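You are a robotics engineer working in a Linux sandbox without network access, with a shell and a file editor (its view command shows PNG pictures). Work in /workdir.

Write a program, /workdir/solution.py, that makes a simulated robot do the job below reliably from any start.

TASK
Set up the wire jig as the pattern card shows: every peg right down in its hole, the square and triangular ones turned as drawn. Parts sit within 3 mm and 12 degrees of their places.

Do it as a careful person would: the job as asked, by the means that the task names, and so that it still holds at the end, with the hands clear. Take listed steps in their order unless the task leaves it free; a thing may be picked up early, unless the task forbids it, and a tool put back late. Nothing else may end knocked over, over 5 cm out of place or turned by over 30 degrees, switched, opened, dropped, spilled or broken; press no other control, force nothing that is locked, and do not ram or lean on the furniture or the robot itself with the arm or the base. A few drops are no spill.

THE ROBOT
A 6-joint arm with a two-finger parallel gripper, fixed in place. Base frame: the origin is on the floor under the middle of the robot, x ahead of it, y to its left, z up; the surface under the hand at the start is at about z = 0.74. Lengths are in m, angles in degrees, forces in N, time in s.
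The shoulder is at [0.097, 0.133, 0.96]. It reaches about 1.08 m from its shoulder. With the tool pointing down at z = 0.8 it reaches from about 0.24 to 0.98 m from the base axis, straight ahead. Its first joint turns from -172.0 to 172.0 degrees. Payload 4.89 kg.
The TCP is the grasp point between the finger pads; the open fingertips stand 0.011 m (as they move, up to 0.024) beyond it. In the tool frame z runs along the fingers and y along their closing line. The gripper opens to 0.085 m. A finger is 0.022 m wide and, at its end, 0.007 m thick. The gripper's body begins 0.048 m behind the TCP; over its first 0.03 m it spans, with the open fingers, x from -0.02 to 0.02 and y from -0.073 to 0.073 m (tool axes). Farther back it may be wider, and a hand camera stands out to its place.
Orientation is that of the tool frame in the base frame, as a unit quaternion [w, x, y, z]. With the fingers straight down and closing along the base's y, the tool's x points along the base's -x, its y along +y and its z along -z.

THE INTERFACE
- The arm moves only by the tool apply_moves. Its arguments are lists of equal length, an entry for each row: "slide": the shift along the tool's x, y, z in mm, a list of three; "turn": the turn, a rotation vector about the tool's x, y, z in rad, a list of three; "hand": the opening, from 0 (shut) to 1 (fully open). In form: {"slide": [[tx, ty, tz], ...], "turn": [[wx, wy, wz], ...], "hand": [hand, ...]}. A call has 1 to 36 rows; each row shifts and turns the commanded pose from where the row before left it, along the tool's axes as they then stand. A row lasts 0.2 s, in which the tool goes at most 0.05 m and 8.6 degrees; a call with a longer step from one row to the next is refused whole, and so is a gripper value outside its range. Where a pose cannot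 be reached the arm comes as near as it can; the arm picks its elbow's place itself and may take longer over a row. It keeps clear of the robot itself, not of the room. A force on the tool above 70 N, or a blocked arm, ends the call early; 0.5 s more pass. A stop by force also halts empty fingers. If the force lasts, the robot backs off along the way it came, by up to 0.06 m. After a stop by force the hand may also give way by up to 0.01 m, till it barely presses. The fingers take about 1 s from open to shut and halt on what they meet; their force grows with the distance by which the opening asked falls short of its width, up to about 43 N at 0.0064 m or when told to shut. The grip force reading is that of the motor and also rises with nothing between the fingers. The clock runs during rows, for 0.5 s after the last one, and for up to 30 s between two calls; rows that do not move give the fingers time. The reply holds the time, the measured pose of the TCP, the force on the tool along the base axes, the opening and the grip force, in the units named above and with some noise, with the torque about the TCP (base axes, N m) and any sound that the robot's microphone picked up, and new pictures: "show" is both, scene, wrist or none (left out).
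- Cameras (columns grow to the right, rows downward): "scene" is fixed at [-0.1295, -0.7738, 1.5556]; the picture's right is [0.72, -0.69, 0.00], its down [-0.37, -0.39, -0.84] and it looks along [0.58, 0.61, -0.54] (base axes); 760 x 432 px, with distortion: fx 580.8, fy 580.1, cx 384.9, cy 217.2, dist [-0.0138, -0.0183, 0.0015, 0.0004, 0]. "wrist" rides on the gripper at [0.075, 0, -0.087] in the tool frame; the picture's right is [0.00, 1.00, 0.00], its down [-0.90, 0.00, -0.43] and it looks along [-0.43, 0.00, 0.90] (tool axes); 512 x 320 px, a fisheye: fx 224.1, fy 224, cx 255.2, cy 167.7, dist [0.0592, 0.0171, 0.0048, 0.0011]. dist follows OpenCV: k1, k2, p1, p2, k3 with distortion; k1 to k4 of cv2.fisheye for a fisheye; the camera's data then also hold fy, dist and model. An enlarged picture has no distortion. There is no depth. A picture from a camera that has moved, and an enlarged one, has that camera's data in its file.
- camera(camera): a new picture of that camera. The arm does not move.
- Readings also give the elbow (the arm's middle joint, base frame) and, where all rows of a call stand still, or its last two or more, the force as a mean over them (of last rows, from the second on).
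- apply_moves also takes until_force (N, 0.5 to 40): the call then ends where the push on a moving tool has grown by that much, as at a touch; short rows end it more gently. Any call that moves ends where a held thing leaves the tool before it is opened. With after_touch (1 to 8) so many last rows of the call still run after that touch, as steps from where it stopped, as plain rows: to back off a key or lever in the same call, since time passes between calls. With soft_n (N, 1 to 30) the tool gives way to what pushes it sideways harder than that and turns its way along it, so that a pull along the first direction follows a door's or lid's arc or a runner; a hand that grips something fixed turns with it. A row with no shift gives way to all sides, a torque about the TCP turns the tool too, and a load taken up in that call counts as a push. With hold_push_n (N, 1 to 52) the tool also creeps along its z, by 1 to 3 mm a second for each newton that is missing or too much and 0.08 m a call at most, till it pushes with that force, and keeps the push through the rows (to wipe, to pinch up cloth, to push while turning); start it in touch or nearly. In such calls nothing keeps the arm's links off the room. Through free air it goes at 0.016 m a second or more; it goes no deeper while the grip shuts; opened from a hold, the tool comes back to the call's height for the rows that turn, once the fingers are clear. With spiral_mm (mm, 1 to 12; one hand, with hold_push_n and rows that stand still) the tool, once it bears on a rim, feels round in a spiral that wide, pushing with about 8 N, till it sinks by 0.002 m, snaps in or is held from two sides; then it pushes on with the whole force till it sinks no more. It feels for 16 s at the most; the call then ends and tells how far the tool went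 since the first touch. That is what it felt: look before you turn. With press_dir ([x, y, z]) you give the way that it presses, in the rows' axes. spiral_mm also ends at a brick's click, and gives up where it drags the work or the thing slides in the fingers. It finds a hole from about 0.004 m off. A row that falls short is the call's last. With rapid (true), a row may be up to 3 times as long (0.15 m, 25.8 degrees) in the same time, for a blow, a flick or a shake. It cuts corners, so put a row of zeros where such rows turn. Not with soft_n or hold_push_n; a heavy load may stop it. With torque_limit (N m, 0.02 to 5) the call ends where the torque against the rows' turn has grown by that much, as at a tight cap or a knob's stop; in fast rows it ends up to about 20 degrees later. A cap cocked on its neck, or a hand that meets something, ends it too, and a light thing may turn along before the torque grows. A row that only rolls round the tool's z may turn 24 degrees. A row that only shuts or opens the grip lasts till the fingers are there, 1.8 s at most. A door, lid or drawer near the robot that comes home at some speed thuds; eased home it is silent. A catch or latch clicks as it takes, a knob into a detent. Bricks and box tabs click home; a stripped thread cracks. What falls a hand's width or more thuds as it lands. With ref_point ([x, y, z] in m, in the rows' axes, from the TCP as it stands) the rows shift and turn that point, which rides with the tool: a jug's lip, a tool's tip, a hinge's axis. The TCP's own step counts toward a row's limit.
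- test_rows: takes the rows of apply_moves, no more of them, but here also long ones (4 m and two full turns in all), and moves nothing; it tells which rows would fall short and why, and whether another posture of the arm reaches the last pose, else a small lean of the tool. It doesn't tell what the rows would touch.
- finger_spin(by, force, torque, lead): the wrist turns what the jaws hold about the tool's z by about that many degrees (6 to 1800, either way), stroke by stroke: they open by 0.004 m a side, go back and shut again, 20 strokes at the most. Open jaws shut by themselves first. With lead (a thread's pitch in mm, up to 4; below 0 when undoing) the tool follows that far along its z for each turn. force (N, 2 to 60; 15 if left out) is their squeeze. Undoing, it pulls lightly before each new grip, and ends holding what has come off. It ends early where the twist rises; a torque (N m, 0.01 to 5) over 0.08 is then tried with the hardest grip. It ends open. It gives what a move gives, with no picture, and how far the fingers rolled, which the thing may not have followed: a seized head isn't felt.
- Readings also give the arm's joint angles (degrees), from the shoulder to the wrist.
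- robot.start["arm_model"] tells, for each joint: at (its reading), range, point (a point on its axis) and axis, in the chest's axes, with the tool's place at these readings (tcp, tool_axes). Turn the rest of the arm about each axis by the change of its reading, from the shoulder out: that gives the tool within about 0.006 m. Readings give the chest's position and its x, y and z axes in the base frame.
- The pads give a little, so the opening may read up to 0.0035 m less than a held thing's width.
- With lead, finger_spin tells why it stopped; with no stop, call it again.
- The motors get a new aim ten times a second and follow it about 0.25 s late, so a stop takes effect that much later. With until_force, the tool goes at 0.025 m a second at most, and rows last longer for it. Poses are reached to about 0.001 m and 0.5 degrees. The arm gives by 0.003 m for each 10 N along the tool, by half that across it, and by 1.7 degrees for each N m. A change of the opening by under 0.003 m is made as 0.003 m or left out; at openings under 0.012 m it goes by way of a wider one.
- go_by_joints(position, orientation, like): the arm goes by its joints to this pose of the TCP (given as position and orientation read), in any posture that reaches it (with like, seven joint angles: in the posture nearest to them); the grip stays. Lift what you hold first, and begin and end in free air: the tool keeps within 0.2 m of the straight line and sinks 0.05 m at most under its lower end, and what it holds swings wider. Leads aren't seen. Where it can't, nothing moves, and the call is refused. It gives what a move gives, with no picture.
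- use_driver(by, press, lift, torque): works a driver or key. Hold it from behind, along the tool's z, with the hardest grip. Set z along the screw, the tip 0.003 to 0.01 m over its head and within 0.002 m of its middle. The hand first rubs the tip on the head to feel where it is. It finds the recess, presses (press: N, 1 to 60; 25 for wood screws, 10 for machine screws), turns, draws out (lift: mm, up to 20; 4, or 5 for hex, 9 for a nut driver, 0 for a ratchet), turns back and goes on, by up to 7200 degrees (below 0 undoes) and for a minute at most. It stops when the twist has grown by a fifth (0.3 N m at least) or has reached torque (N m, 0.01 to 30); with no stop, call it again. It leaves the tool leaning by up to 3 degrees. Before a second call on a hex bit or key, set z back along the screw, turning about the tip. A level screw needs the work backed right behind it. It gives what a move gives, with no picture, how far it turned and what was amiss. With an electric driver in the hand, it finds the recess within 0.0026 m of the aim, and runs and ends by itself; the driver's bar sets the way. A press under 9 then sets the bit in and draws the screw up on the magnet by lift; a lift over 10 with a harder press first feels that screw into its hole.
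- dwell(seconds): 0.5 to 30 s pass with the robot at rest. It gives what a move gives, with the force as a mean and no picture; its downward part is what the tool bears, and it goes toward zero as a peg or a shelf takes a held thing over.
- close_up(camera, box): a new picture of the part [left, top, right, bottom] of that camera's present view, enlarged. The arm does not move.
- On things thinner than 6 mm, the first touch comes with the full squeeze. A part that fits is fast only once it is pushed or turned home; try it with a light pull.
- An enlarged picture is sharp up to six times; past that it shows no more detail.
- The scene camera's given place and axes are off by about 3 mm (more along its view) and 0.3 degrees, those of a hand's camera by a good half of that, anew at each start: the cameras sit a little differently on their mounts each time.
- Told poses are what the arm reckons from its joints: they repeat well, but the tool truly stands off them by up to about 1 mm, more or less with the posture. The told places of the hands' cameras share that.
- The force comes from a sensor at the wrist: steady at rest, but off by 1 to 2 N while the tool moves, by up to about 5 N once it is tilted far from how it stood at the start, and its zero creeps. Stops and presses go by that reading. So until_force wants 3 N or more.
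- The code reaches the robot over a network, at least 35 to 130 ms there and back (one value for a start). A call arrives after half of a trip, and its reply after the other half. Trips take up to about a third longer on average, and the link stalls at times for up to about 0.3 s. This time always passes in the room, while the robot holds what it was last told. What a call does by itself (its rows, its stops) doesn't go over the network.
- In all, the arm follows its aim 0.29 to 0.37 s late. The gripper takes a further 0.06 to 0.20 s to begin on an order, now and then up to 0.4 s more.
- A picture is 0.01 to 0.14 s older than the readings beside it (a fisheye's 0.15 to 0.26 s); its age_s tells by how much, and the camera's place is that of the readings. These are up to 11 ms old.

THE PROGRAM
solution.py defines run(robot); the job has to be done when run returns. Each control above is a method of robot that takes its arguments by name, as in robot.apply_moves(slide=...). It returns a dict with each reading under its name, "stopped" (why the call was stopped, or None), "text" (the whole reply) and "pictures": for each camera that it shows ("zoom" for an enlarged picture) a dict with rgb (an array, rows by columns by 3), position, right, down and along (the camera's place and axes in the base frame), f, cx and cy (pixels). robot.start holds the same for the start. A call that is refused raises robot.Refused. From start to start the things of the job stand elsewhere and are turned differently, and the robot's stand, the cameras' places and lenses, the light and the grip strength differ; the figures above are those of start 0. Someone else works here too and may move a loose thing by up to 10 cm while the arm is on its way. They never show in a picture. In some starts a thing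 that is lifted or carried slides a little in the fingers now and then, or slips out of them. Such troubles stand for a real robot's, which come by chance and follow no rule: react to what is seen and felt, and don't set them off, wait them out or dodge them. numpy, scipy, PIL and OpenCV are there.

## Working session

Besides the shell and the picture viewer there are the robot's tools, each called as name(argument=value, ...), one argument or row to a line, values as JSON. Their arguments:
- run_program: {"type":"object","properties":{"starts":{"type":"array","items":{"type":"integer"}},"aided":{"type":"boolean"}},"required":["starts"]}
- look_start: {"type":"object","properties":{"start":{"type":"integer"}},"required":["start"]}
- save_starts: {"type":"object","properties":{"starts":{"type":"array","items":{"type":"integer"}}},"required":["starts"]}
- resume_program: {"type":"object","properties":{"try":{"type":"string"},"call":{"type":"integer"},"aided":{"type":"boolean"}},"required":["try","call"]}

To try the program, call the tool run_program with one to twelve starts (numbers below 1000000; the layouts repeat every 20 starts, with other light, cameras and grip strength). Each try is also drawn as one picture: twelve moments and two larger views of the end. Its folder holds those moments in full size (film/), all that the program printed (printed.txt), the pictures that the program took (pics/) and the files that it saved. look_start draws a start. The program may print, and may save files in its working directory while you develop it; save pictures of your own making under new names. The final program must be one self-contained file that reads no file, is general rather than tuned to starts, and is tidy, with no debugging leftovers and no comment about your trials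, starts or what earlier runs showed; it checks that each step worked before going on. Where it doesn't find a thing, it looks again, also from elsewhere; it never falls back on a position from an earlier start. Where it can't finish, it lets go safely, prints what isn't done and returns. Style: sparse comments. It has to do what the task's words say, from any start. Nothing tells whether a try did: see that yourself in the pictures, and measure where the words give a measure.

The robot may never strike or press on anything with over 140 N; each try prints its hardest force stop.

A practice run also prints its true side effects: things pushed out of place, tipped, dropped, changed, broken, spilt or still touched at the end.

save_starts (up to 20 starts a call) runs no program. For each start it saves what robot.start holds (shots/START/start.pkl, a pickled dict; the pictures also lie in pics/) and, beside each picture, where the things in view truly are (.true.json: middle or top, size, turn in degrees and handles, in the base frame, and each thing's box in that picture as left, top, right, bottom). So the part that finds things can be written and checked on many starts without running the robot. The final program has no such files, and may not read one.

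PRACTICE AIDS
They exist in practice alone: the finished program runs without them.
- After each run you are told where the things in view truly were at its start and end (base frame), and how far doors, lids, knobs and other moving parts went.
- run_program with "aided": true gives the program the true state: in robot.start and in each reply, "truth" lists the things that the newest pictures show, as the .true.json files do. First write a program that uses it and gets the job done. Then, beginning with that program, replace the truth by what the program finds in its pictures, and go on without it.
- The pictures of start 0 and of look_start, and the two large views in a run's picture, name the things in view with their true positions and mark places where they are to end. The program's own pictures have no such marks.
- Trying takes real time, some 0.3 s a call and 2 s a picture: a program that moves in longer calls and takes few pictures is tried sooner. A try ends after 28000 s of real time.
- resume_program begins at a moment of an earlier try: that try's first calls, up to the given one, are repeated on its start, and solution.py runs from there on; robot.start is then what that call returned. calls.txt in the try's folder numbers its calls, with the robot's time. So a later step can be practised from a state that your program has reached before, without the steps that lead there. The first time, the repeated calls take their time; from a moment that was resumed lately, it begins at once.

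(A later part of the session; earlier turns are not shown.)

```bash
cd /workdir && ls && wc -l src/*.py && cat src/p1_vision.py src/p2_pegs.py
```

```text
base.py
build.py
ins.py
ld.py
mont.py
pics
rp.py
runs
shots
solution.py
src
start0
t1.py
t2.py
t_cal.py
t_card0.py
t_fit.py
t_fit2.py
t_fit3.py
t_plan.py
v
   20 src/dev.py
  196 src/p1_vision.py
  212 src/p2_pegs.py
  288 src/p3_plan.py
  113 src/p4_arm.py
  350 src/p5_job.py
 1179 total
"""Sets up the wire jig: reads the pattern card, then seats every peg in its hole."""
from collections import namedtuple
from functools import lru_cache
from itertools import islice, product

import cv2
import numpy as np
from scipy.ndimage import map_coordinates
from scipy.optimize import least_squares
from scipy.spatial import cKDTree
from scipy.spatial.transform import Rotation

MM = 0.001
UP = np.array([0.0, 0.0, 1.0])

# Sizes of the parts.
TABLE_Z = 0.74
BOARD_T, HOLDER_T, PLATE_T = 12 * MM, 12 * MM, 16 * MM
PLATE_HALF = (80 * MM, 98 * MM)
ROWS, COLS, PITCH, HOLE_D = 7, 9, 18 * MM, 5.7 * MM
CARD_PITCH, CARD_DOT = 27 * MM, 7 * MM
HEAD, PIN, PIN_R = 20 * MM, 9.5 * MM, 2.4 * MM
SLOTS = np.array([(r, c) for r in range(ROWS) for c in range(COLS)])

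# The hand: pads in the tool frame, and the turns that keep camera and wrist clear of the table.
DOWN = np.diag([-1.0, 1.0, -1.0])
FULL_GAP, FINGERTIP, PAD_HALF = 85 * MM, 24.8 * MM, 11 * MM
MAX_YAW, TILTS = 120, (-50, 40)
STILL = [0.0, 0.0, 0.0]


def rot_z(deg):
    c, s = np.cos(np.radians(deg)), np.sin(np.radians(deg))
    return np.array([[c, -s, 0], [s, c, 0], [0, 0, 1]])


def rot_y(deg):
    c, s = np.cos(np.radians(deg)), np.sin(np.radians(deg))
    return np.array([[c, 0, s], [0, 1, 0], [-s, 0, c]])


def rot(vec):
    return cv2.Rodrigues(np.asarray(vec, float))[0]


def wrap(deg, period=360.0):
    return (deg + period / 2) % period - period / 2


def bearing(v):
    return np.degrees(np.arctan2(v[1], v[0]))


class Kind:
    """A sort of peg. Its frame sits in the middle of the head, z away from the pin, x through a face."""

    def __init__(self, name, sides, inradius, hue, saturation):
        self.name, self.sides, self.hue, self.saturation = name, sides, hue, saturation
        self.period, self.grip_period = 360 / max(sides, 1), 360 / np.lcm(max(sides, 1), 2)
        if sides:
            edge = 0.95 * MM
            centres = np.radians((np.arange(sides) + 0.5) * self.period)
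            arcs = (centres[:, None] + np.radians(self.period) * np.linspace(-0.5, 0.5, 5)).ravel()
            core = np.repeat(self.ring(centres), 5, 0) * (inradius - edge) / np.cos(np.pi / sides)
            levels = [(core + self.ring(arcs) * edge * np.cos(a), s * (HEAD / 2 - edge + edge * np.sin(a)))
                      for s in (-1, 1) for a in (0, np.pi / 4, np.pi / 2)]
        else:
            ring = self.ring(np.linspace(0, 2 * np.pi, 40, endpoint=False))
            levels = [(ring * inradius, -HEAD / 2), (ring * inradius, HEAD / 2 - MM),
                      (ring * (inradius - MM), HEAD / 2)]
        self.hull = np.vstack([p + UP * z for p, z in levels])
        normals = np.vstack([UP, -UP, self.ring(np.radians(np.arange(sides) * self.period))])
        self.faces = [(n, self.hull @ n > (self.hull @ n).max() - 1.05 * MM) for n in normals]
        self.bound = np.linalg.norm(self.hull, axis=1).max()

    @staticmethod
    def ring(angles):
        return np.stack([np.cos(angles), np.sin(angles), 0 * angles], -1)


KINDS = [Kind("large round", 0, 13 * MM, (43, 70), 0.68),
         Kind("triangular", 3, 6.6 * MM, (248, 305), 0.35),
         Kind("square", 4, 8 * MM, (95, 165), 0.40),
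         Kind("medium round", 0, 9 * MM, (208, 244), 0.60),
         Kind("small round", 0, 6 * MM, (335, 374), 0.42)]


class View:
    """An undistorted picture; mount is the camera's error (shift, turn) in its own axes."""

    def __init__(self, picture, mount=np.zeros(6)):
        self.rgb = np.ascontiguousarray(picture["rgb"])
        self.f, self.centre = picture["f"], np.array([picture["cx"], picture["cy"]])
        self.told = (np.array(picture["position"]),
                     np.array([picture["right"], picture["down"], picture["along"]]).T)
        self.hsv = cv2.cvtColor(cv2.GaussianBlur(self.rgb.astype(np.float32), (0, 0), 0.8), cv2.COLOR_RGB2HSV)
        self.remount(mount)

    def remount(self, mount):
        self.pos = self.told[0] + self.told[1] @ mount[:3]
        self.axes = self.told[1] @ rot(mount[3:])

    def project(self, points):
        d = (points - self.pos) @ self.axes
        return self.centre + self.f * d[..., :2] / np.maximum(d[..., 2:], 1e-3)

    def cast(self, pixels, point, normal=UP):
        xy = (pixels - self.centre) / self.f
        rays = np.concatenate([xy, np.ones_like(xy[..., :1])], -1) @ self.axes.T
        return self.pos + rays * ((point - self.pos) @ normal / (rays @ normal))[..., None]

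    def scale(self, point):
        return self.f / ((point - self.pos) @ self.axes[:, 2])

    def shows(self, pixels, margin=2):
        return np.all((pixels >= margin) & (pixels < np.array(self.rgb.shape[1::-1]) - 1 - margin), -1)

    def sample(self, pixels):
        at = [pixels[..., 1], pixels[..., 0]]
        return np.stack([map_coordinates(self.rgb[..., k], at, float, 1, "nearest") for k in range(3)], -1)

    def mask(self, kind, lenience=1.0):
        hue, saturation, value = np.moveaxis(self.hsv, -1, 0)
        low, high = kind.hue
        return (((hue - low) % 360 < high - low) & (saturation > kind.saturation * lenience)
                & (value * saturation > 12)).astype(np.uint8)


def outlines(mask, least):
    found, tree = cv2.findContours(mask, cv2.RETR_CCOMP, cv2.CHAIN_APPROX_NONE)
    return [c[:, 0].astype(float) for i, c in enumerate(found) if tree[0, i, 3] < 0 and cv2.contourArea(c) >= least]


def centroid(outline):
    m = cv2.moments(outline.astype(np.float32))
    return np.array([m["m10"], m["m01"]]) / m["m00"]


def dark_dots(view, point, frame, diameter, spread):
    """Pixels of the round dark spots of about that diameter on the plane through point."""
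    size = int(np.clip(diameter * view.scale(point) * 1.8, 9, 101)) | 1
    grey = cv2.GaussianBlur(view.rgb.max(-1).astype(np.float32), (0, 0), max(0.7, size / 50))
    ground = cv2.morphologyEx(grey, cv2.MORPH_CLOSE, np.ones((size, size), np.uint8))
    ground = cv2.GaussianBlur(ground, (0, 0), size / 6)
    dark = cv2.morphologyEx((grey < 0.7 * ground).astype(np.uint8), cv2.MORPH_OPEN, np.ones((3, 3), np.uint8))
    dots = []
    for outline in outlines(dark, 5):
        if len(outline) < 6 or not view.shows(outline, 1).all():
            continue
        flat = (view.cast(outline, point, frame[:, 2]) - point) @ frame[:, :2]
        if np.ptp(flat, axis=0).max() > 3 * diameter:
            continue
        half_pixel = 0.5 / view.scale(view.cast(outline[0], point, frame[:, 2]))
        middle = centroid(flat * 1000) / 1000
        radii = np.linalg.norm(flat - middle, axis=1)
        if (abs(np.log(2 * (radii.mean() + half_pixel) / diameter)) < spread
                and radii.std() < 0.07 * radii.mean() + 0.7 * half_pixel):
            dots.append(view.project(point + frame[:, :2] @ middle))
    return np.array(dots).reshape(-1, 2)


def find_grid(points, pitch):
    """Picks the hole grid out of plane points (x up the rows, y to the left): indices and their (row, column)."""
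    best = (np.zeros(0, int), np.zeros((0, 2), int))
    if len(points) < 9:
        return best
    dist, near = cKDTree(points).query(points, 5)
    seeds = [i for i in np.argsort(np.ptp(dist[:, 1:], axis=1)) if abs(np.log(dist[i, 1] / pitch)) < 0.4]
    for seed in seeds[:12]:
        steps = points[near[seed, 1:]] - points[seed]
        basis = np.array([steps[np.argmax(steps[:, 0])], steps[np.argmin(steps[:, 1])]])
        if abs(np.linalg.det(basis)) < 0.3 * pitch ** 2:
            continue
        cells = (points - points[seed]) @ np.linalg.inv(basis)
        for reach in (1, 2, 3, 5, 8, 8):
            whole = np.round(cells)
            on = (np.abs(cells - whole).max(1) < 0.15) & (np.abs(whole).max(1) <= reach)
            mapping = cv2.findHomography(points[on], whole[on])[0] if on.sum() >= 6 else None
            if mapping is not None:
                cells = cv2.perspectiveTransform(points[None], mapping)[0]
        for corner in -SLOTS:
            slots = (whole - corner).astype(int)
            inside = on & np.all((slots >= 0) & (slots < (ROWS, COLS)), 1)
            if inside.sum() > len(best[0]):
                best = np.flatnonzero(inside), slots[inside]
    return best


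def grid_points(slots, pitch):
    slots = np.asarray(slots, float)
    return np.stack([slots[..., 0] - ROWS // 2, COLS // 2 - slots[..., 1], 0 * slots[..., 0]], -1) * pitch


def is_whole_grid(slots):
    rows, cols = np.bincount(slots[:, 0], minlength=ROWS), np.bincount(slots[:, 1], minlength=COLS)
    return len(slots) >= 32 and min(rows[0], rows[-1], cols[0], cols[-1]) >= 2


class Peg:
    def __init__(self, kind, pos, frame=np.eye(3)):
        self.kind, self.pos, self.frame, self.axis = kind, pos, frame, frame[:, 2]
        self.head = pos + kind.hull @ frame.T
        self.tip = pos - self.axis * (HEAD / 2 + PIN)
        self.lean = np.degrees(np.arccos(np.clip(self.axis[2], -1, 1)))

    def points(self):
        return np.vstack([self.head, self.tip])

    def out_of(self, pos, frame):
        return Peg(self.kind, pos + frame @ self.pos, frame @ self.frame)

    def within(self, pos, frame):
        return Peg(self.kind, (self.pos - pos) @ frame, frame.T @ self.frame)

    def flipped(self):
        return Peg(self.kind, self.pos, self.frame * (1, -1, -1))


def convex(points):
    return points[cv2.convexHull((points - points[0]).astype(np.float32), returnPoints=False)[:, 0]]


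def sides(polygon):
    steps = np.roll(polygon, -1, 0) - polygon
    normals = steps[:, ::-1] * (1, -1) / np.linalg.norm(steps, axis=1)[:, None]
    return normals, (normals * polygon).sum(1)


def beyond(polygon, points):
    normals, offsets = sides(polygon)
    return (points @ normals.T - offsets).max(-1)


def blobs(view, kind, point, known=()):
    """Outlines of the patches of a kind's colour, leaving out the known pegs."""
    mask, scale = view.mask(kind), view.scale(point)
    for peg in known:
        if peg.kind is kind:
            shape = convex(view.project(peg.head)).round().astype(np.int32)
            cv2.fillConvexPoly(mask, shape, 0)
            cv2.polylines(mask, [shape], True, 0, int(3 * MM * scale) + 2)
    size = int(1.5 * MM * scale) | 1
    mask = cv2.morphologyEx(mask, cv2.MORPH_OPEN, cv2.getStructuringElement(cv2.MORPH_ELLIPSE, (size, size)))
    return outlines(mask, (6 * MM * scale) ** 2)


def sharpened(view, outline):
    """Moves each point of an outline to where the colour is half way from inside to outside."""
    normals = (np.roll(outline, 3, 0) - np.roll(outline, -3, 0))[:, ::-1] * (1, -1)
    normals /= np.linalg.norm(normals, axis=1)[:, None] + 1e-9
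    colours = view.sample(outline[:, None] + normals[:, None] * np.linspace(-4, 4, 17)[:, None])
    colours -= colours[:, -2:].mean(1, keepdims=True)
    inner = colours[:, :2].mean(1, keepdims=True)
    share = np.clip((colours * inner).sum(-1) / ((inner ** 2).sum(-1) + 1e-9), 0, 1)
    return outline + normals * (share.sum(1, keepdims=True) / 2 - 4.25)


def peg_edge(view, kind, point, reach, known=()):
    """Points on the convex parts of the outline of the peg that is seen nearest to point."""
    found = blobs(view, kind, point, known)
    gaps = [-cv2.pointPolygonTest(b.astype(np.float32), tuple(view.project(point)), True) for b in found]
    if not found or min(gaps) > reach * view.scale(point):
        return None
    outline = found[np.argmin(gaps)]
    keep = (beyond(convex(outline), outline) > -2.5) & view.shows(outline, 5)
    return sharpened(view, outline)[keep] if keep.sum() >= 20 else None


def edge_errors(peg, view, edge):
    """Distances in mm to the peg's outline or that of a face: walls seen aslant mirror the ground and drop out."""
    pixels, eye = view.project(peg.head), (view.pos - peg.pos) @ peg.frame
    shapes = [pixels] + [pixels[corners] for normal, corners in peg.kind.faces if normal @ eye > 0.02]
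    errors = np.array([beyond(convex(shape), edge) for shape in shapes])
    return errors[np.abs(errors).argmin(0), np.arange(len(edge))] / view.scale(peg.pos) / MM


def soften(errors, knee):
    return np.sign(errors) * knee * np.sqrt(np.log1p((errors / knee) ** 2))


def fit_peg(guess, sights, slack, axes=np.eye(3), sigma=0.04, start=np.zeros(6)):
    """Fits a peg to (view, edge) pairs; slack is how far it may shift and turn along the axes, in mm and degrees."""
    sparse = [(view, edge[::max(1, len(edge) // 70)]) for view, edge in sights]

    def pose(x):
        return Peg(guess.kind, guess.pos + axes @ x[:3] * MM, rot(axes @ np.radians(x[3:])) @ guess.frame)

    def misfit(x, knee):
        peg = pose(x)
        return np.concatenate([soften(edge_errors(peg, view, edge), knee) / sigma / np.sqrt(len(edge))
                               for view, edge in sparse] + [x / slack])

    x = start
    for knee in (1.0, 0.25):
        result = least_squares(misfit, x, args=(knee,), x_scale=[1, 1, 1, 4, 4, 4], ftol=1e-3, max_nfev=20)
        x = result.x
    return pose(x), result.cost


def agreement(peg, sights):
    """The length of edge that fits the peg, less that outside it, as a share of its outline."""
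    shares = []
    for view, edge in sights:
        shape = convex(view.project(peg.head))
        tolerance = 0.35 + 1 / (MM * view.scale(peg.pos))
        fitting = np.sum(np.abs(edge_errors(peg, view, edge)) < tolerance)
        outside = np.sum(beyond(shape, edge) / (MM * view.scale(peg.pos)) > 2 * tolerance)
        shares.append((fitting - outside) / np.abs(shape - np.roll(shape, 1, 0)).max(1).sum())
    return np.mean(shares)


def pin_contrast(peg, view):
    line = peg.tip + peg.axis * np.linspace(1.5 * MM, 6.5 * MM, 8)[:, None]
    across = np.cross(peg.axis, peg.pos - view.pos)
    across /= np.linalg.norm(across)
    colours = np.log(20 + view.sample(view.project(
        line[:, None] + across * np.array([-3.6, -1.8, -0.9, 0, 0.9, 1.8, 3.6])[:, None] * MM)))
    flanks = [np.linalg.norm(colours[:, 1:-1] - colours[:, [k]], axis=-1) for k in (0, -1)]
    return np.median(np.minimum(*flanks).mean(1))


def pin_covers_head(peg, view):
    line = view.project(peg.tip + peg.axis * np.linspace(0, 0.7 * PIN, 10)[:, None])
    return map_coordinates(view.mask(peg.kind), line.T[::-1], order=0).mean() < 0.5


def locate_peg(kind, sights):
    """The pose of a peg that may stand, lie or lean, from two views; None if nothing fits."""
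    weights, sums = np.zeros((3, 3)), np.zeros(3)
    for view, edge in sights:
        ray = view.axes @ np.r_[(centroid(convex(edge)) - view.centre) / view.f, 1]
        square = np.eye(3) - np.outer(ray, ray) / (ray @ ray)
        weights, sums = weights + square, sums + square @ view.pos
    middle = np.linalg.solve(weights, sums)
    resting, free = (30, 30, 30, 0.2, 0.2, 90), (30, 30, 30, 60, 60, 90)
    frames = [rot_z(yaw) for yaw in np.arange(3 if kind.sides else 1) * kind.period / 3]
    frames += [rot_z(yaw) @ rot_y(90) for yaw in range(0, 180, 30)]
    fits = [fit_peg(Peg(kind, middle, frame), sights, resting) for frame in frames]
    (peg, cost), slack = min(fits, key=lambda fit: fit[1]), resting
    if agreement(peg, sights) < 0.8:
        frames += [rot_z(yaw) @ rot_y(40) for yaw in range(0, 360, 60)]
        leaning = min((fit_peg(Peg(kind, middle, frame), sights, free) for frame in frames), key=lambda fit: fit[1])
        log("  leaning", "%.0f against %.0f" % (leaning[1], cost), "lean %.0f" % leaning[0].lean)  # dbg
        if leaning[1] < 0.6 * cost - 3:
            peg, slack = leaning[0], free
    peg = peg if peg.lean < 90 else peg.flipped()
    if peg.lean < 60:
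        flip = all(pin_covers_head(peg.flipped(), view) for view, _ in sights)
    else:
        flip = sum(pin_contrast(peg.flipped(), view) - pin_contrast(peg, view) for view, _ in sights) > 0
    peg = fit_peg(peg.flipped() if flip else peg, sights, slack)[0]
    return peg if agreement(peg, sights) > 0.45 else None


def fit_held_peg(view, guess, across):
    """Corrects a held peg's pose from its outline, leaving out the dark parts beside the pads."""
    extent, axes = guess.head @ across, rot_z(bearing(across) - 90)
    edge = np.vstack([np.zeros((0, 2))] + [sharpened(view, o) for o in outlines(view.mask(guess.kind), 100)])
    sideways = view.cast(edge, guess.pos, view.axes[:, 2]) @ across - (extent.max() + extent.min()) / 2
    edge = edge[np.abs(sideways) < (0.6 if guess.kind.sides else 0.38) * np.ptp(extent)]
    if len(edge) < 30:
        return guess
    slides = np.array(list(product(np.arange(-1, 1.1, 0.5), [0], np.arange(-14, 3, 0.5))))
    errors = np.abs([edge_errors(guess.out_of(axes @ slide * MM, np.eye(3)), view, edge) for slide in slides])
    slid = np.abs(slides[:, 2]) > 1
    best = np.argmax(np.clip(0.8 - errors, 0, 1).sum(1) * (1 - 0.2 * slid - 0.01 * np.linalg.norm(slides, axis=1)))
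    edge = edge[errors[best] < 1.5]
    if len(edge) < 0.5 * np.ptp(extent) * view.scale(guess.pos):
        return guess
    fits = [fit_peg(guess, [(view, edge)], (0.4, 0.6, 8 if slid[best] else 0.4, 0.1, tilt, 0.1), axes, 0.15,
                    np.r_[slides[best], 0, 0, 0]) for tilt in (0.2, 15)]
    return fits[1][0] if fits[1][1] < fits[0][1] - 1.5 else fits[0][0]


def read_card(view, point):
    """The card's marks as {(row, column): (kind, turn)}, and its plain dots as pixels and slots."""
    frame = rot_y(-55)
    dots = dark_dots(view, point, frame, CARD_DOT, 0.5)
    found, slots = find_grid((view.cast(dots, point, frame[:, 2]) - point) @ frame[:, :2], CARD_PITCH)
    if not is_whole_grid(slots):
        return None
    mapping = cv2.findHomography(dots[found], grid_points(slots, 1.0)[:, :2])[0]
    marks = {}
    for kind in KINDS:
        for outline in outlines(view.mask(kind, 0.8), (0.3 * CARD_PITCH * view.scale(point)) ** 2):
            shape = convex(cv2.perspectiveTransform(outline[None], mapping)[0])
            middle = centroid(shape)
            gaps = np.linalg.norm(grid_points(SLOTS, 1.0)[:, :2] - middle, axis=1)
            if gaps.min() < 0.3:
                angles = np.linspace(0, 2 * np.pi, 120, endpoint=False)
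                extent = (Kind.ring(angles)[:, :2] @ (shape - middle).T).max(1)
                turn = np.angle(-extent @ np.exp(1j * kind.sides * angles), deg=True) / max(kind.sides, 1)
                marks[tuple(SLOTS[gaps.argmin()].tolist())] = kind, turn if kind.sides else 0.0
    if not marks or len(marks) + len(slots) < len(SLOTS) - 4:
        return None
    return marks, dots[found], slots


def card_plane(sights, guess):
    """A point of the card and its normal, from two views of its dots."""
    def misfit(x):
        frame = rot(x[3:6]) @ rot_y(-55)
        return np.concatenate([(view.project(x[:3] + grid_points(slots, x[6]) @ frame.T) - dots).ravel()
                               for view, dots, slots in sights])

    x = least_squares(misfit, np.r_[guess, 0, 0, 0, CARD_PITCH], x_scale="jac").x
    log("card pitch", x[6])  # dbg
    return x[:3], rot(x[3:6]) @ rot_y(-55)[:, 2]
```

```bash
cd /workdir && cat src/p3_plan.py src/p4_arm.py
```

```text
class Sighting:
    """A peg seen from one side only: it may stand or lie anywhere within its bound."""

    def __init__(self, kind, pos):
        self.kind, self.pos = kind, pos

    def points(self):
        return self.pos + Kind.ring(np.arange(12) * np.pi / 6) * (self.kind.bound + 2 * MM) + UP * 17 * MM


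class Pose:
    """A tool pose; a positive tilt lowers the camera's side."""

    def __init__(self, pos, yaw=0.0, tilt=0.0):
        self.pos, self.yaw, self.tilt = np.asarray(pos, float), yaw, tilt
        self.frame = rot_z(yaw) @ rot_y(-tilt) @ DOWN

    def shifted(self, step):
        return Pose(self.pos + step, self.yaw, self.tilt)

    def at_height(self, z):
        return self.shifted(UP * (z - self.pos[2]))

    def upright(self):
        return Pose(self.pos, self.yaw)


class Block:
    """An obstacle: all that is under the plan outline of some points, up to the highest of them."""

    def __init__(self, points):
        self.outline, self.top = convex(points[:, :2]), points[:, 2].max()
        self.normals, self.offsets = sides(self.outline)

    def plan_distance(self, points):
        return (points[..., :2] @ self.normals.T - self.offsets).max(-1)

    def distance(self, points):
        return np.maximum(self.plan_distance(points), points[..., 2] - self.top)


@lru_cache(None)
def hand_points(gap_mm):
    def box(x, y, z, step):
        axes = [np.linspace(low, high, int((high - low) / step) + 2) for low, high in (x, y, z)]
        return np.stack(np.meshgrid(*axes), -1).reshape(-1, 3)

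    half = gap_mm / 2
    side = np.vstack([box((-11, 11), (half, half + 7.5), (-13, FINGERTIP / MM), 4),
                      box((-7, 7), (half, half + 14), (-15, 18), 5),
                      box((-14, 14), (half, half + 33), (-35, -15), 7),
                      box((-20, 20), (0, 70), (-80, -35), 9),
                      box((-38, 38), (0, 38), (-240, -85), 25),
                      box((68, 100), (0, 13), (-114, -84), 10),
                      box((-56, -30), (0, 15), (-122, -82), 10)])
    return np.vstack([side, side * (1, -1, 1)]) * MM


class Bench:
    """The plate, the board with its holders, and the card's plane."""

    def __init__(self, centre, yaw):
        self.centre, self.yaw, self.frame = centre, yaw, rot_z(yaw)
        self.board_z = centre[2] - PLATE_T
        self.table_z = self.board_z - BOARD_T
        self.plate = self.slab(*[(-half, half) for half in PLATE_HALF], centre[2])
        self.board, self.blocks, self.card = None, [self.plate], None

    def point(self, x, y, z):
        return self.centre + self.frame @ (x, y, z - self.centre[2])

    def slab(self, xs, ys, top):
        return Block(np.array([self.point(x, y, top) for x in xs for y in ys]))

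    def hole(self, slots):
        return self.centre + grid_points(slots, PITCH) @ self.frame.T

    def floor(self, point):
        return max([self.table_z] + [b.top for b in self.blocks if b.plan_distance(point) < 0])

    def card_distance(self, points):
        return (points - self.card[0]) @ self.card[1]

    def hole_shift(self, view):
        """How far the holes in a view lie from where they are expected."""
        dots, holes = dark_dots(view, self.centre, np.eye(3), HOLE_D, 0.3), self.hole(SLOTS)
        gaps, nearest = cKDTree(holes).query(view.cast(dots, self.centre))
        dots, holes = dots[gaps < 5 * MM], holes[nearest[gaps < 5 * MM]]

        def misfit(shift):
            return np.r_[((view.project(holes + shift * MM) - dots) / view.scale(holes)[:, None]).ravel() / MM, shift / 12]

        shift = least_squares(misfit, np.zeros(3), loss="soft_l1", f_scale=0.15).x
        log("  holes", len(dots), shift.round(2))  # dbg
        return shift * MM

    def settled(self, peg, view):
        """Puts a peg that lies flat at the height of what it lies on."""
        drop = peg.head[:, 2].min() - self.floor(peg.pos)
        if abs(peg.lean - 90) < 3 and abs(drop) < 3 * MM:
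            return Peg(peg.kind, view.cast(view.project(peg.pos), peg.pos - UP * drop), peg.frame)
        return peg

    def chart(self, views):
        """Finds the board's edges by its darkness and the holders by their wood."""
        xs, ys = np.arange(-240, 241) * MM, np.arange(-480, 481) * MM
        flat = np.stack(np.meshgrid(xs, ys, 0.0, indexing="ij"), -1)[:, :, 0] @ self.frame.T

        def from_above(view, image, z):
            pixels = view.project(flat + self.point(0, 0, z))
            values = cv2.remap(image.astype(np.float32), pixels.astype(np.float32), None, cv2.INTER_LINEAR)
            return np.where(view.shows(pixels), values, np.nan)

        def edges(light, places):
            steps = (light[:, 6:] - light[:, :-6]) * np.sign(places[3:-3])[:, None]
            rise = np.array([np.percentile(s[s == s], 30) if (s == s).any() else 0 for s in np.moveaxis(steps, 1, 0)])
            return [places[3 + np.argmax(rise * (side * places[3:-3] > 0.11))] + side * 3 * MM for side in (-1, 1)]

        light = np.array([from_above(v, np.log(10 + v.hsv[..., 2]), self.board_z) for v in views])
        span_x = edges(light[:, :, np.abs(ys) < 0.3], xs)
        span_y = edges(light[:, (xs > span_x[0]) & (xs < span_x[1])].swapaxes(1, 2), ys)
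        self.board = self.slab(span_x, span_y, self.board_z)
        self.blocks = [self.plate, self.board]
        top = self.board_z + HOLDER_T
        wood = np.fmin.reduce([from_above(v, (np.abs(v.hsv[..., 0] - 35) < 22) & (v.hsv[..., 1] > 0.22), top)
                               for v in views]) > 0.5
        wood &= self.board.plan_distance(flat + self.centre) < -12 * MM
        for outline in outlines(cv2.morphologyEx(wood.astype(np.uint8), cv2.MORPH_OPEN, np.ones((9, 9))), 3000):
            corners = cv2.boxPoints(cv2.minAreaRect(outline.astype(np.float32))) * MM + (ys[0], xs[0])
            self.blocks.append(Block(np.array([self.point(x, y, top) for y, x in corners])))

    def resting_places(self, pegs):
        """Spots on the board, the roomiest first."""
        spots = np.array([self.point(x, y, self.board_z)
                          for x in np.arange(-0.2, 0.2, 0.01) for y in np.arange(-0.45, 0.45, 0.02)])
        others = [b for b in self.blocks if b is not self.board] + [Block(p.points()) for p in pegs]
        room = np.min([b.plan_distance(spots) for b in others]
                      + [-self.board.plan_distance(spots), self.card_distance(spots) - 0.1], 0)
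        order = np.argsort(0.05 * np.linalg.norm(spots - self.centre, axis=1) - np.minimum(room, 0.038))
        return spots[order[room[order] > 0.025]]


Grip = namedtuple("Grip", "pose width held floor height seatable merit")
Plan = namedtuple("Plan", "grip place slot turn gap")


def closing_lines(peg):
    """Bearings along which level jaws can take a peg."""
    if peg.lean > 10:
        across = bearing(peg.axis) + 90
        return [across, across + 180] + [across + 90, across + 270] * int(peg.lean > 80)
    if peg.kind.sides:
        return bearing(peg.frame[:, 0]) + np.arange(0, 360, peg.kind.grip_period)
    return np.arange(0, 360, 15)


def squeezed(peg):
    """A peg, given in the tool frame, as the closing pads leave it; and its width between them."""
    along = np.array([0.0, 1.0, 0.0])
    if abs(peg.axis[1]) < 0.5:
        axis = peg.axis * (1, 0, 1) / np.linalg.norm(peg.axis[::2])
        frame = rot(np.cross(peg.axis, axis)) @ peg.frame
        if peg.kind.sides:
            off = wrap(bearing(along @ frame), peg.kind.grip_period)
            frame = frame @ rot_z(off if abs(off) < 20 else 0)
        peg = Peg(peg.kind, peg.pos, frame)
    extent = peg.points() @ along
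    return Peg(peg.kind, peg.pos - along * (extent.max() + extent.min()) / 2, peg.frame), np.ptp(extent)


def grips(peg, floor):
    """Ways to hold a peg, the best first. A peg that is not upright is best taken half way to its axis."""
    found = []
    offsets = np.stack(np.meshgrid(np.arange(-15, 15.1, 1.0), 0.0, np.arange(12, 32, 0.5)), -1).reshape(-1, 3) * MM
    corners = np.array([(side * PAD_HALF, 0, FINGERTIP) for side in (-1, 1)])
    for yaw in wrap(np.array(closing_lines(peg)) - 90):
        pin = -peg.axis @ rot_z(yaw)
        lean = np.degrees(np.arctan2(pin[0], -pin[2]))
        tilts = [0.0]
        if peg.lean > 10 and abs(pin[1]) < 0.5:
            tilts += [t * min(1, abs(lean) / 90) for t in TILTS if t * lean > 0 or abs(lean) > 170]
        for tilt in tilts if abs(yaw) <= MAX_YAW else []:
            frame = Pose(peg.pos, yaw, tilt).frame
            centred, width = squeezed(peg.within(peg.pos, frame))
            line = offsets[:, None] + np.linspace(-9, 9, 19)[:, None] * MM * centred.axis
            inside = np.minimum(PAD_HALF - np.abs(line[..., 0]), FINGERTIP - line[..., 2]) / MM
            cover = np.clip(inside, 0, 1).sum(1)
            tips = corners - offsets[:, None]
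            height = peg.pos[2] + (tips @ frame[2]).min(1) - floor
            depth = (tips @ -centred.axis).max(1)
            seatable = depth < HEAD / 2 - 0.8 * MM
            merit = (np.minimum(cover, 14) + np.minimum(inside.max(1), 5) - 0.15 * np.abs(offsets[:, 0]) / MM
                     + 0.02 * np.minimum(height / MM, 10) - 0.004 * abs(yaw))
            cells = {}
            for i in np.argsort(-merit):
                if cover[i] > 5 and height[i] > MM:
                    cells.setdefault((round(offsets[i, 0] / 0.004), round(offsets[i, 2] / 0.003), seatable[i]), i)
            for i in list(cells.values())[:24]:
                held = centred.out_of(offsets[i], np.eye(3))
                pose = Pose(peg.pos - frame @ held.pos, yaw, tilt)
                found.append(Grip(pose, width, held, floor, height[i], seatable[i], merit[i]))
    return sorted(found, key=lambda grip: -grip.merit)


def pin_angle(held):
    return np.degrees(np.arctan2(held.axis[0], -held.axis[2]))


def can_tilt(tilt):
    return TILTS[0] - 5 < tilt < TILTS[1] + 5


def seat_pose(held, hole, turn, yaw):
    """The tool pose nearest to that yaw that has the held peg right down in the hole."""
    tilt = -pin_angle(held)
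    tilt = tilt if abs(tilt) > 2.5 else 0.0
    if held.kind.sides and turn is not None:
        yaw += wrap(turn - bearing(Pose(hole, yaw, tilt).frame @ held.frame[:, 0]), held.kind.period)
    return Pose(hole - UP * PIN - Pose(hole, yaw, tilt).frame @ held.tip, yaw, tilt)


class Planner:
    """Chooses how to take a peg and where to put it, with room for the hand at both ends."""

    def __init__(self, bench, others, reaches):
        self.bench, self.others, self.reaches = bench, others, reaches
        self.blocks = bench.blocks + [Block(peg.points()) for peg in others]

    def room(self, pose, gap, floor, held=None):
        points = hand_points(round(gap / MM))
        points = pose.pos + (points if held is None else np.vstack([points, held.head])) @ pose.frame.T
        room = min(self.bench.card_distance(points).min() - 4 * MM,
                   self.bench.card_distance(pose.pos - 0.242 * pose.frame[:, 2]) - 0.13)
        points = points[points[:, 2] < max(b.top for b in self.blocks) + 6 * MM]
        for block in self.blocks:
            if len(points) and block.top > floor + 2 * MM and block.plan_distance(pose.pos) < 0.13:
                room = min(room, block.distance(points).min())
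        return room

    def free_grips(self, candidates, need):
        return (g for g in candidates if self.room(g.pose, g.width + 3 * need, g.floor) > need)

    @staticmethod
    def seats(grip):
        return grip.seatable and abs(grip.held.axis[1]) < 0.3 and can_tilt(-pin_angle(grip.held))

    def seatings(self, grip, goals, need):
        for slot, turn in goals:
            poses = {}
            for yaw in np.arange(-MAX_YAW, MAX_YAW + 1, 15.0):
                pose = seat_pose(grip.held, self.bench.hole(slot), turn, yaw)
                if abs(pose.yaw) <= MAX_YAW:
                    poses[round(pose.yaw)] = pose
            best_yaw = 0 if abs(pose.tilt) < 15 else 90
            for pose in sorted(poses.values(), key=lambda p: abs(abs(p.yaw) - best_yaw) + 0.1 * abs(p.yaw - grip.pose.yaw)):
                if self.room(pose, grip.width + 3 * need, self.bench.centre[2], grip.held) > need:
                    yield Plan(grip, pose, slot, turn, grip.width + 3 * need)

    def layings(self, grip, need):
        """Ways to lay the held peg where the hand can take it aslant."""
        end_on = abs(grip.held.axis[1]) > 0.5
        tilts = [0.0] if end_on else [wrap(lean - pin_angle(grip.held)) for lean in (90, -90)]
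        yaws = [0] if end_on else sorted((90, -90), key=lambda yaw: abs(yaw - grip.pose.yaw))
        for spot, yaw, tilt in product(self.bench.resting_places(self.others)[:60:4], yaws, filter(can_tilt, tilts)):
            frame = Pose(spot, yaw, tilt).frame
            lowest = (np.vstack([grip.held.points(), hand_points(round(grip.width / MM))]) @ frame[2]).min()
            pose = Pose(spot - frame @ grip.held.pos * (1, 1, 0) - UP * lowest, yaw, tilt)
            laid = grip.held.out_of(pose.pos, pose.frame)
            laid = laid.out_of(UP * (spot[2] - laid.head[:, 2].min()), np.eye(3))
            if (self.room(pose, grip.width + 3 * need, spot[2], grip.held) > need
                    and any(self.free_grips(filter(self.seats, grips(laid, spot[2])), 4 * MM))):
                yield Plan(grip, pose, None, None, grip.width + 3 * need)

    def plan(self, peg, goals):
        candidates = grips(peg, self.bench.floor(peg.pos))
        spares = [(tuple(slot), None) for slot in SLOTS.tolist()] * int(peg.lean > 10)
        for need in (4 * MM, 2.5 * MM, 1.3 * MM):
            seatable = list(islice(self.free_grips(filter(self.seats, candidates), need), 10))
            options = [self.seatings(grip, slots, need) for slots in (goals, spares) for grip in seatable]
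            if peg.lean > 10:
                options += [self.layings(grip, need) for grip in islice(self.free_grips(candidates, need), 10)]
            for option in options:
                for plan in islice(option, 3):
                    if self.reaches(plan.grip.pose) and self.reaches(plan.place):
                        return plan
        return None


class Setback(Exception):
    """A step did not go as planned."""


class Arm:
    """Moves the tool to poses in the base frame, and aims the wrist camera."""

    def __init__(self, robot):
        self.robot, self.mount, self.holding = robot, np.zeros(6), None
        self.read(robot.start)
        self.adopt()
        self.opening = min(self.gap, FULL_GAP)
        self.lens = {key: value for key, value in robot.start["pictures"]["wrist"].items() if key != "rgb"}
        self.picture_size = np.array(robot.start["pictures"]["wrist"]["rgb"].shape[1::-1])
        self.eye = (np.array(self.lens["position"]) - self.pos) @ self.frame
        self.eye_axes = self.frame.T @ np.array([self.lens[key] for key in ("right", "down", "along")]).T

    def read(self, reply):
        self.pos, self.gap = np.array(reply["position"]), reply["finger_gap"]
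        self.frame = Rotation.from_quat(np.roll(reply["orientation"], -1)).as_matrix()
        return reply.get("stopped")

    def adopt(self):
        """Takes the measured pose as the commanded one."""
        heading = self.frame[:, 1] @ rot_z(90)
        tilt = np.degrees(np.arctan2(self.frame[:, 2] @ heading, -self.frame[2, 2]))
        self.aim, self.aim_frame = Pose(self.pos, bearing(heading), tilt), self.frame

    def rows(self, poses, step, degrees):
        slides, turns = [], []
        start, pos, frame = self.aim, self.aim.pos, self.aim_frame
        for goal in poses:
            shift, yaw, tilt = goal.pos - start.pos, goal.yaw - start.yaw, goal.tilt - start.tilt
            count = int(max(np.linalg.norm(shift) / step, np.hypot(yaw, tilt) / degrees)) + 1
            for share in np.arange(1, count + 1) / count:
                pose = Pose(start.pos + shift * share, start.yaw + yaw * share, start.tilt + tilt * share)
                turn = Rotation.from_matrix(frame.T @ pose.frame).as_rotvec()
                turn *= min(1, np.radians(degrees + 1) / (np.linalg.norm(turn) + 1e-12))
                slides.append(((pose.pos - pos) @ frame / MM).tolist())
                turns.append(turn.tolist())
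                pos, frame = pose.pos, frame @ rot(turn)
            start = goal
        return slides, turns, frame

    def reaches(self, pose):
        slides, turns, _ = self.rows([pose.upright(), pose], 0.2, 20)
        reply = self.robot.test_rows(slide=slides, turn=turns, hand=[self.opening / FULL_GAP] * len(slides))
        return "fall short" not in reply["text"]

    def apply(self, slides, turns, **options):
        hand = [float(self.opening / FULL_GAP)] * len(slides)
        stopped = self.read(self.robot.apply_moves(slide=slides, turn=turns, hand=hand, **options))
        log("   apply", len(slides), options, (self.pos * 1000).round(1), self.gap, stopped)  # dbg
        if self.holding and self.gap < self.holding - 5 * MM:
            self.holding = None
            self.adopt()
            raise Setback("the peg has left the fingers")
        return stopped

    def move(self, *poses, step=0.04, rest=0, **options):
        """Goes through the poses; tells whether the arm was stopped on the way."""
        slides, turns, frame = self.rows(poses, step, 7.5)
        slides, turns = slides + [STILL] * rest, turns + [STILL] * rest
        for first in range(0, len(slides), 36):
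            if self.apply(slides[first:first + 36], turns[first:first + 36], **options):
                self.adopt()
                return True
        self.aim, self.aim_frame = poses[-1], frame
        if (np.linalg.norm(self.pos - self.aim.pos) > 3 * MM
                or Rotation.from_matrix(self.frame.T @ frame).magnitude() > np.radians(1.5)):
            self.adopt()
        return False

    def go(self, *poses, **options):
        for path in (poses, poses[-1:]):
            if self.move(*path, **options):
                raise Setback("the hand met something on its way")
            if np.linalg.norm(self.pos - poses[-1].pos) < 4 * MM:
                return
        raise Setback("the arm did not get where it was sent")

    def centre_over(self, point):
        for _ in range(3):
            error = (point - self.pos) * (1, 1, 0)
            if np.linalg.norm(error) < 0.3 * MM:
                break
            self.go(self.aim.shifted(error))

    def lower(self, z, step=5 * MM):
        """Goes straight down to that height, or to a touch."""
        self.move(self.aim.at_height(z), step=step, until_force=5)

    def feel_for_hole(self):
        self.apply([STILL] * 2, [STILL] * 2, hold_push_n=10, spiral_mm=4, press_dir=(-self.frame[2]).tolist())
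        self.adopt()

    def set_fingers(self, opening):
        self.opening, self.holding = min(opening, FULL_GAP), None
        self.apply([STILL], [STILL])

    def zoom(self, point, radius):
        """An enlarged picture of what lies within radius of point."""
        sight = ((point - self.pos) @ self.frame - self.eye) @ self.eye_axes
        angle = np.arctan2(np.hypot(*sight[:2]), sight[2])
        bent = angle * np.polyval(list(self.lens["dist"][::-1]) + [1], angle ** 2)
        middle = (self.lens["cx"], self.lens["cy"]) + self.lens["f"] * bent * sight[:2] / (np.hypot(*sight[:2]) + 1e-9)
        half = np.clip(self.lens["f"] * np.arctan(radius / np.linalg.norm(sight)), 44, self.picture_size.min() / 2)
        middle = np.clip(middle, half, self.picture_size - half)
        reply = self.robot.close_up(camera="wrist", box=[int(v) for v in np.r_[middle - half, middle + half]])
        return numbered(View(reply["pictures"]["zoom"], self.mount))  # dbg
        return View(reply["pictures"]["zoom"], self.mount)
```

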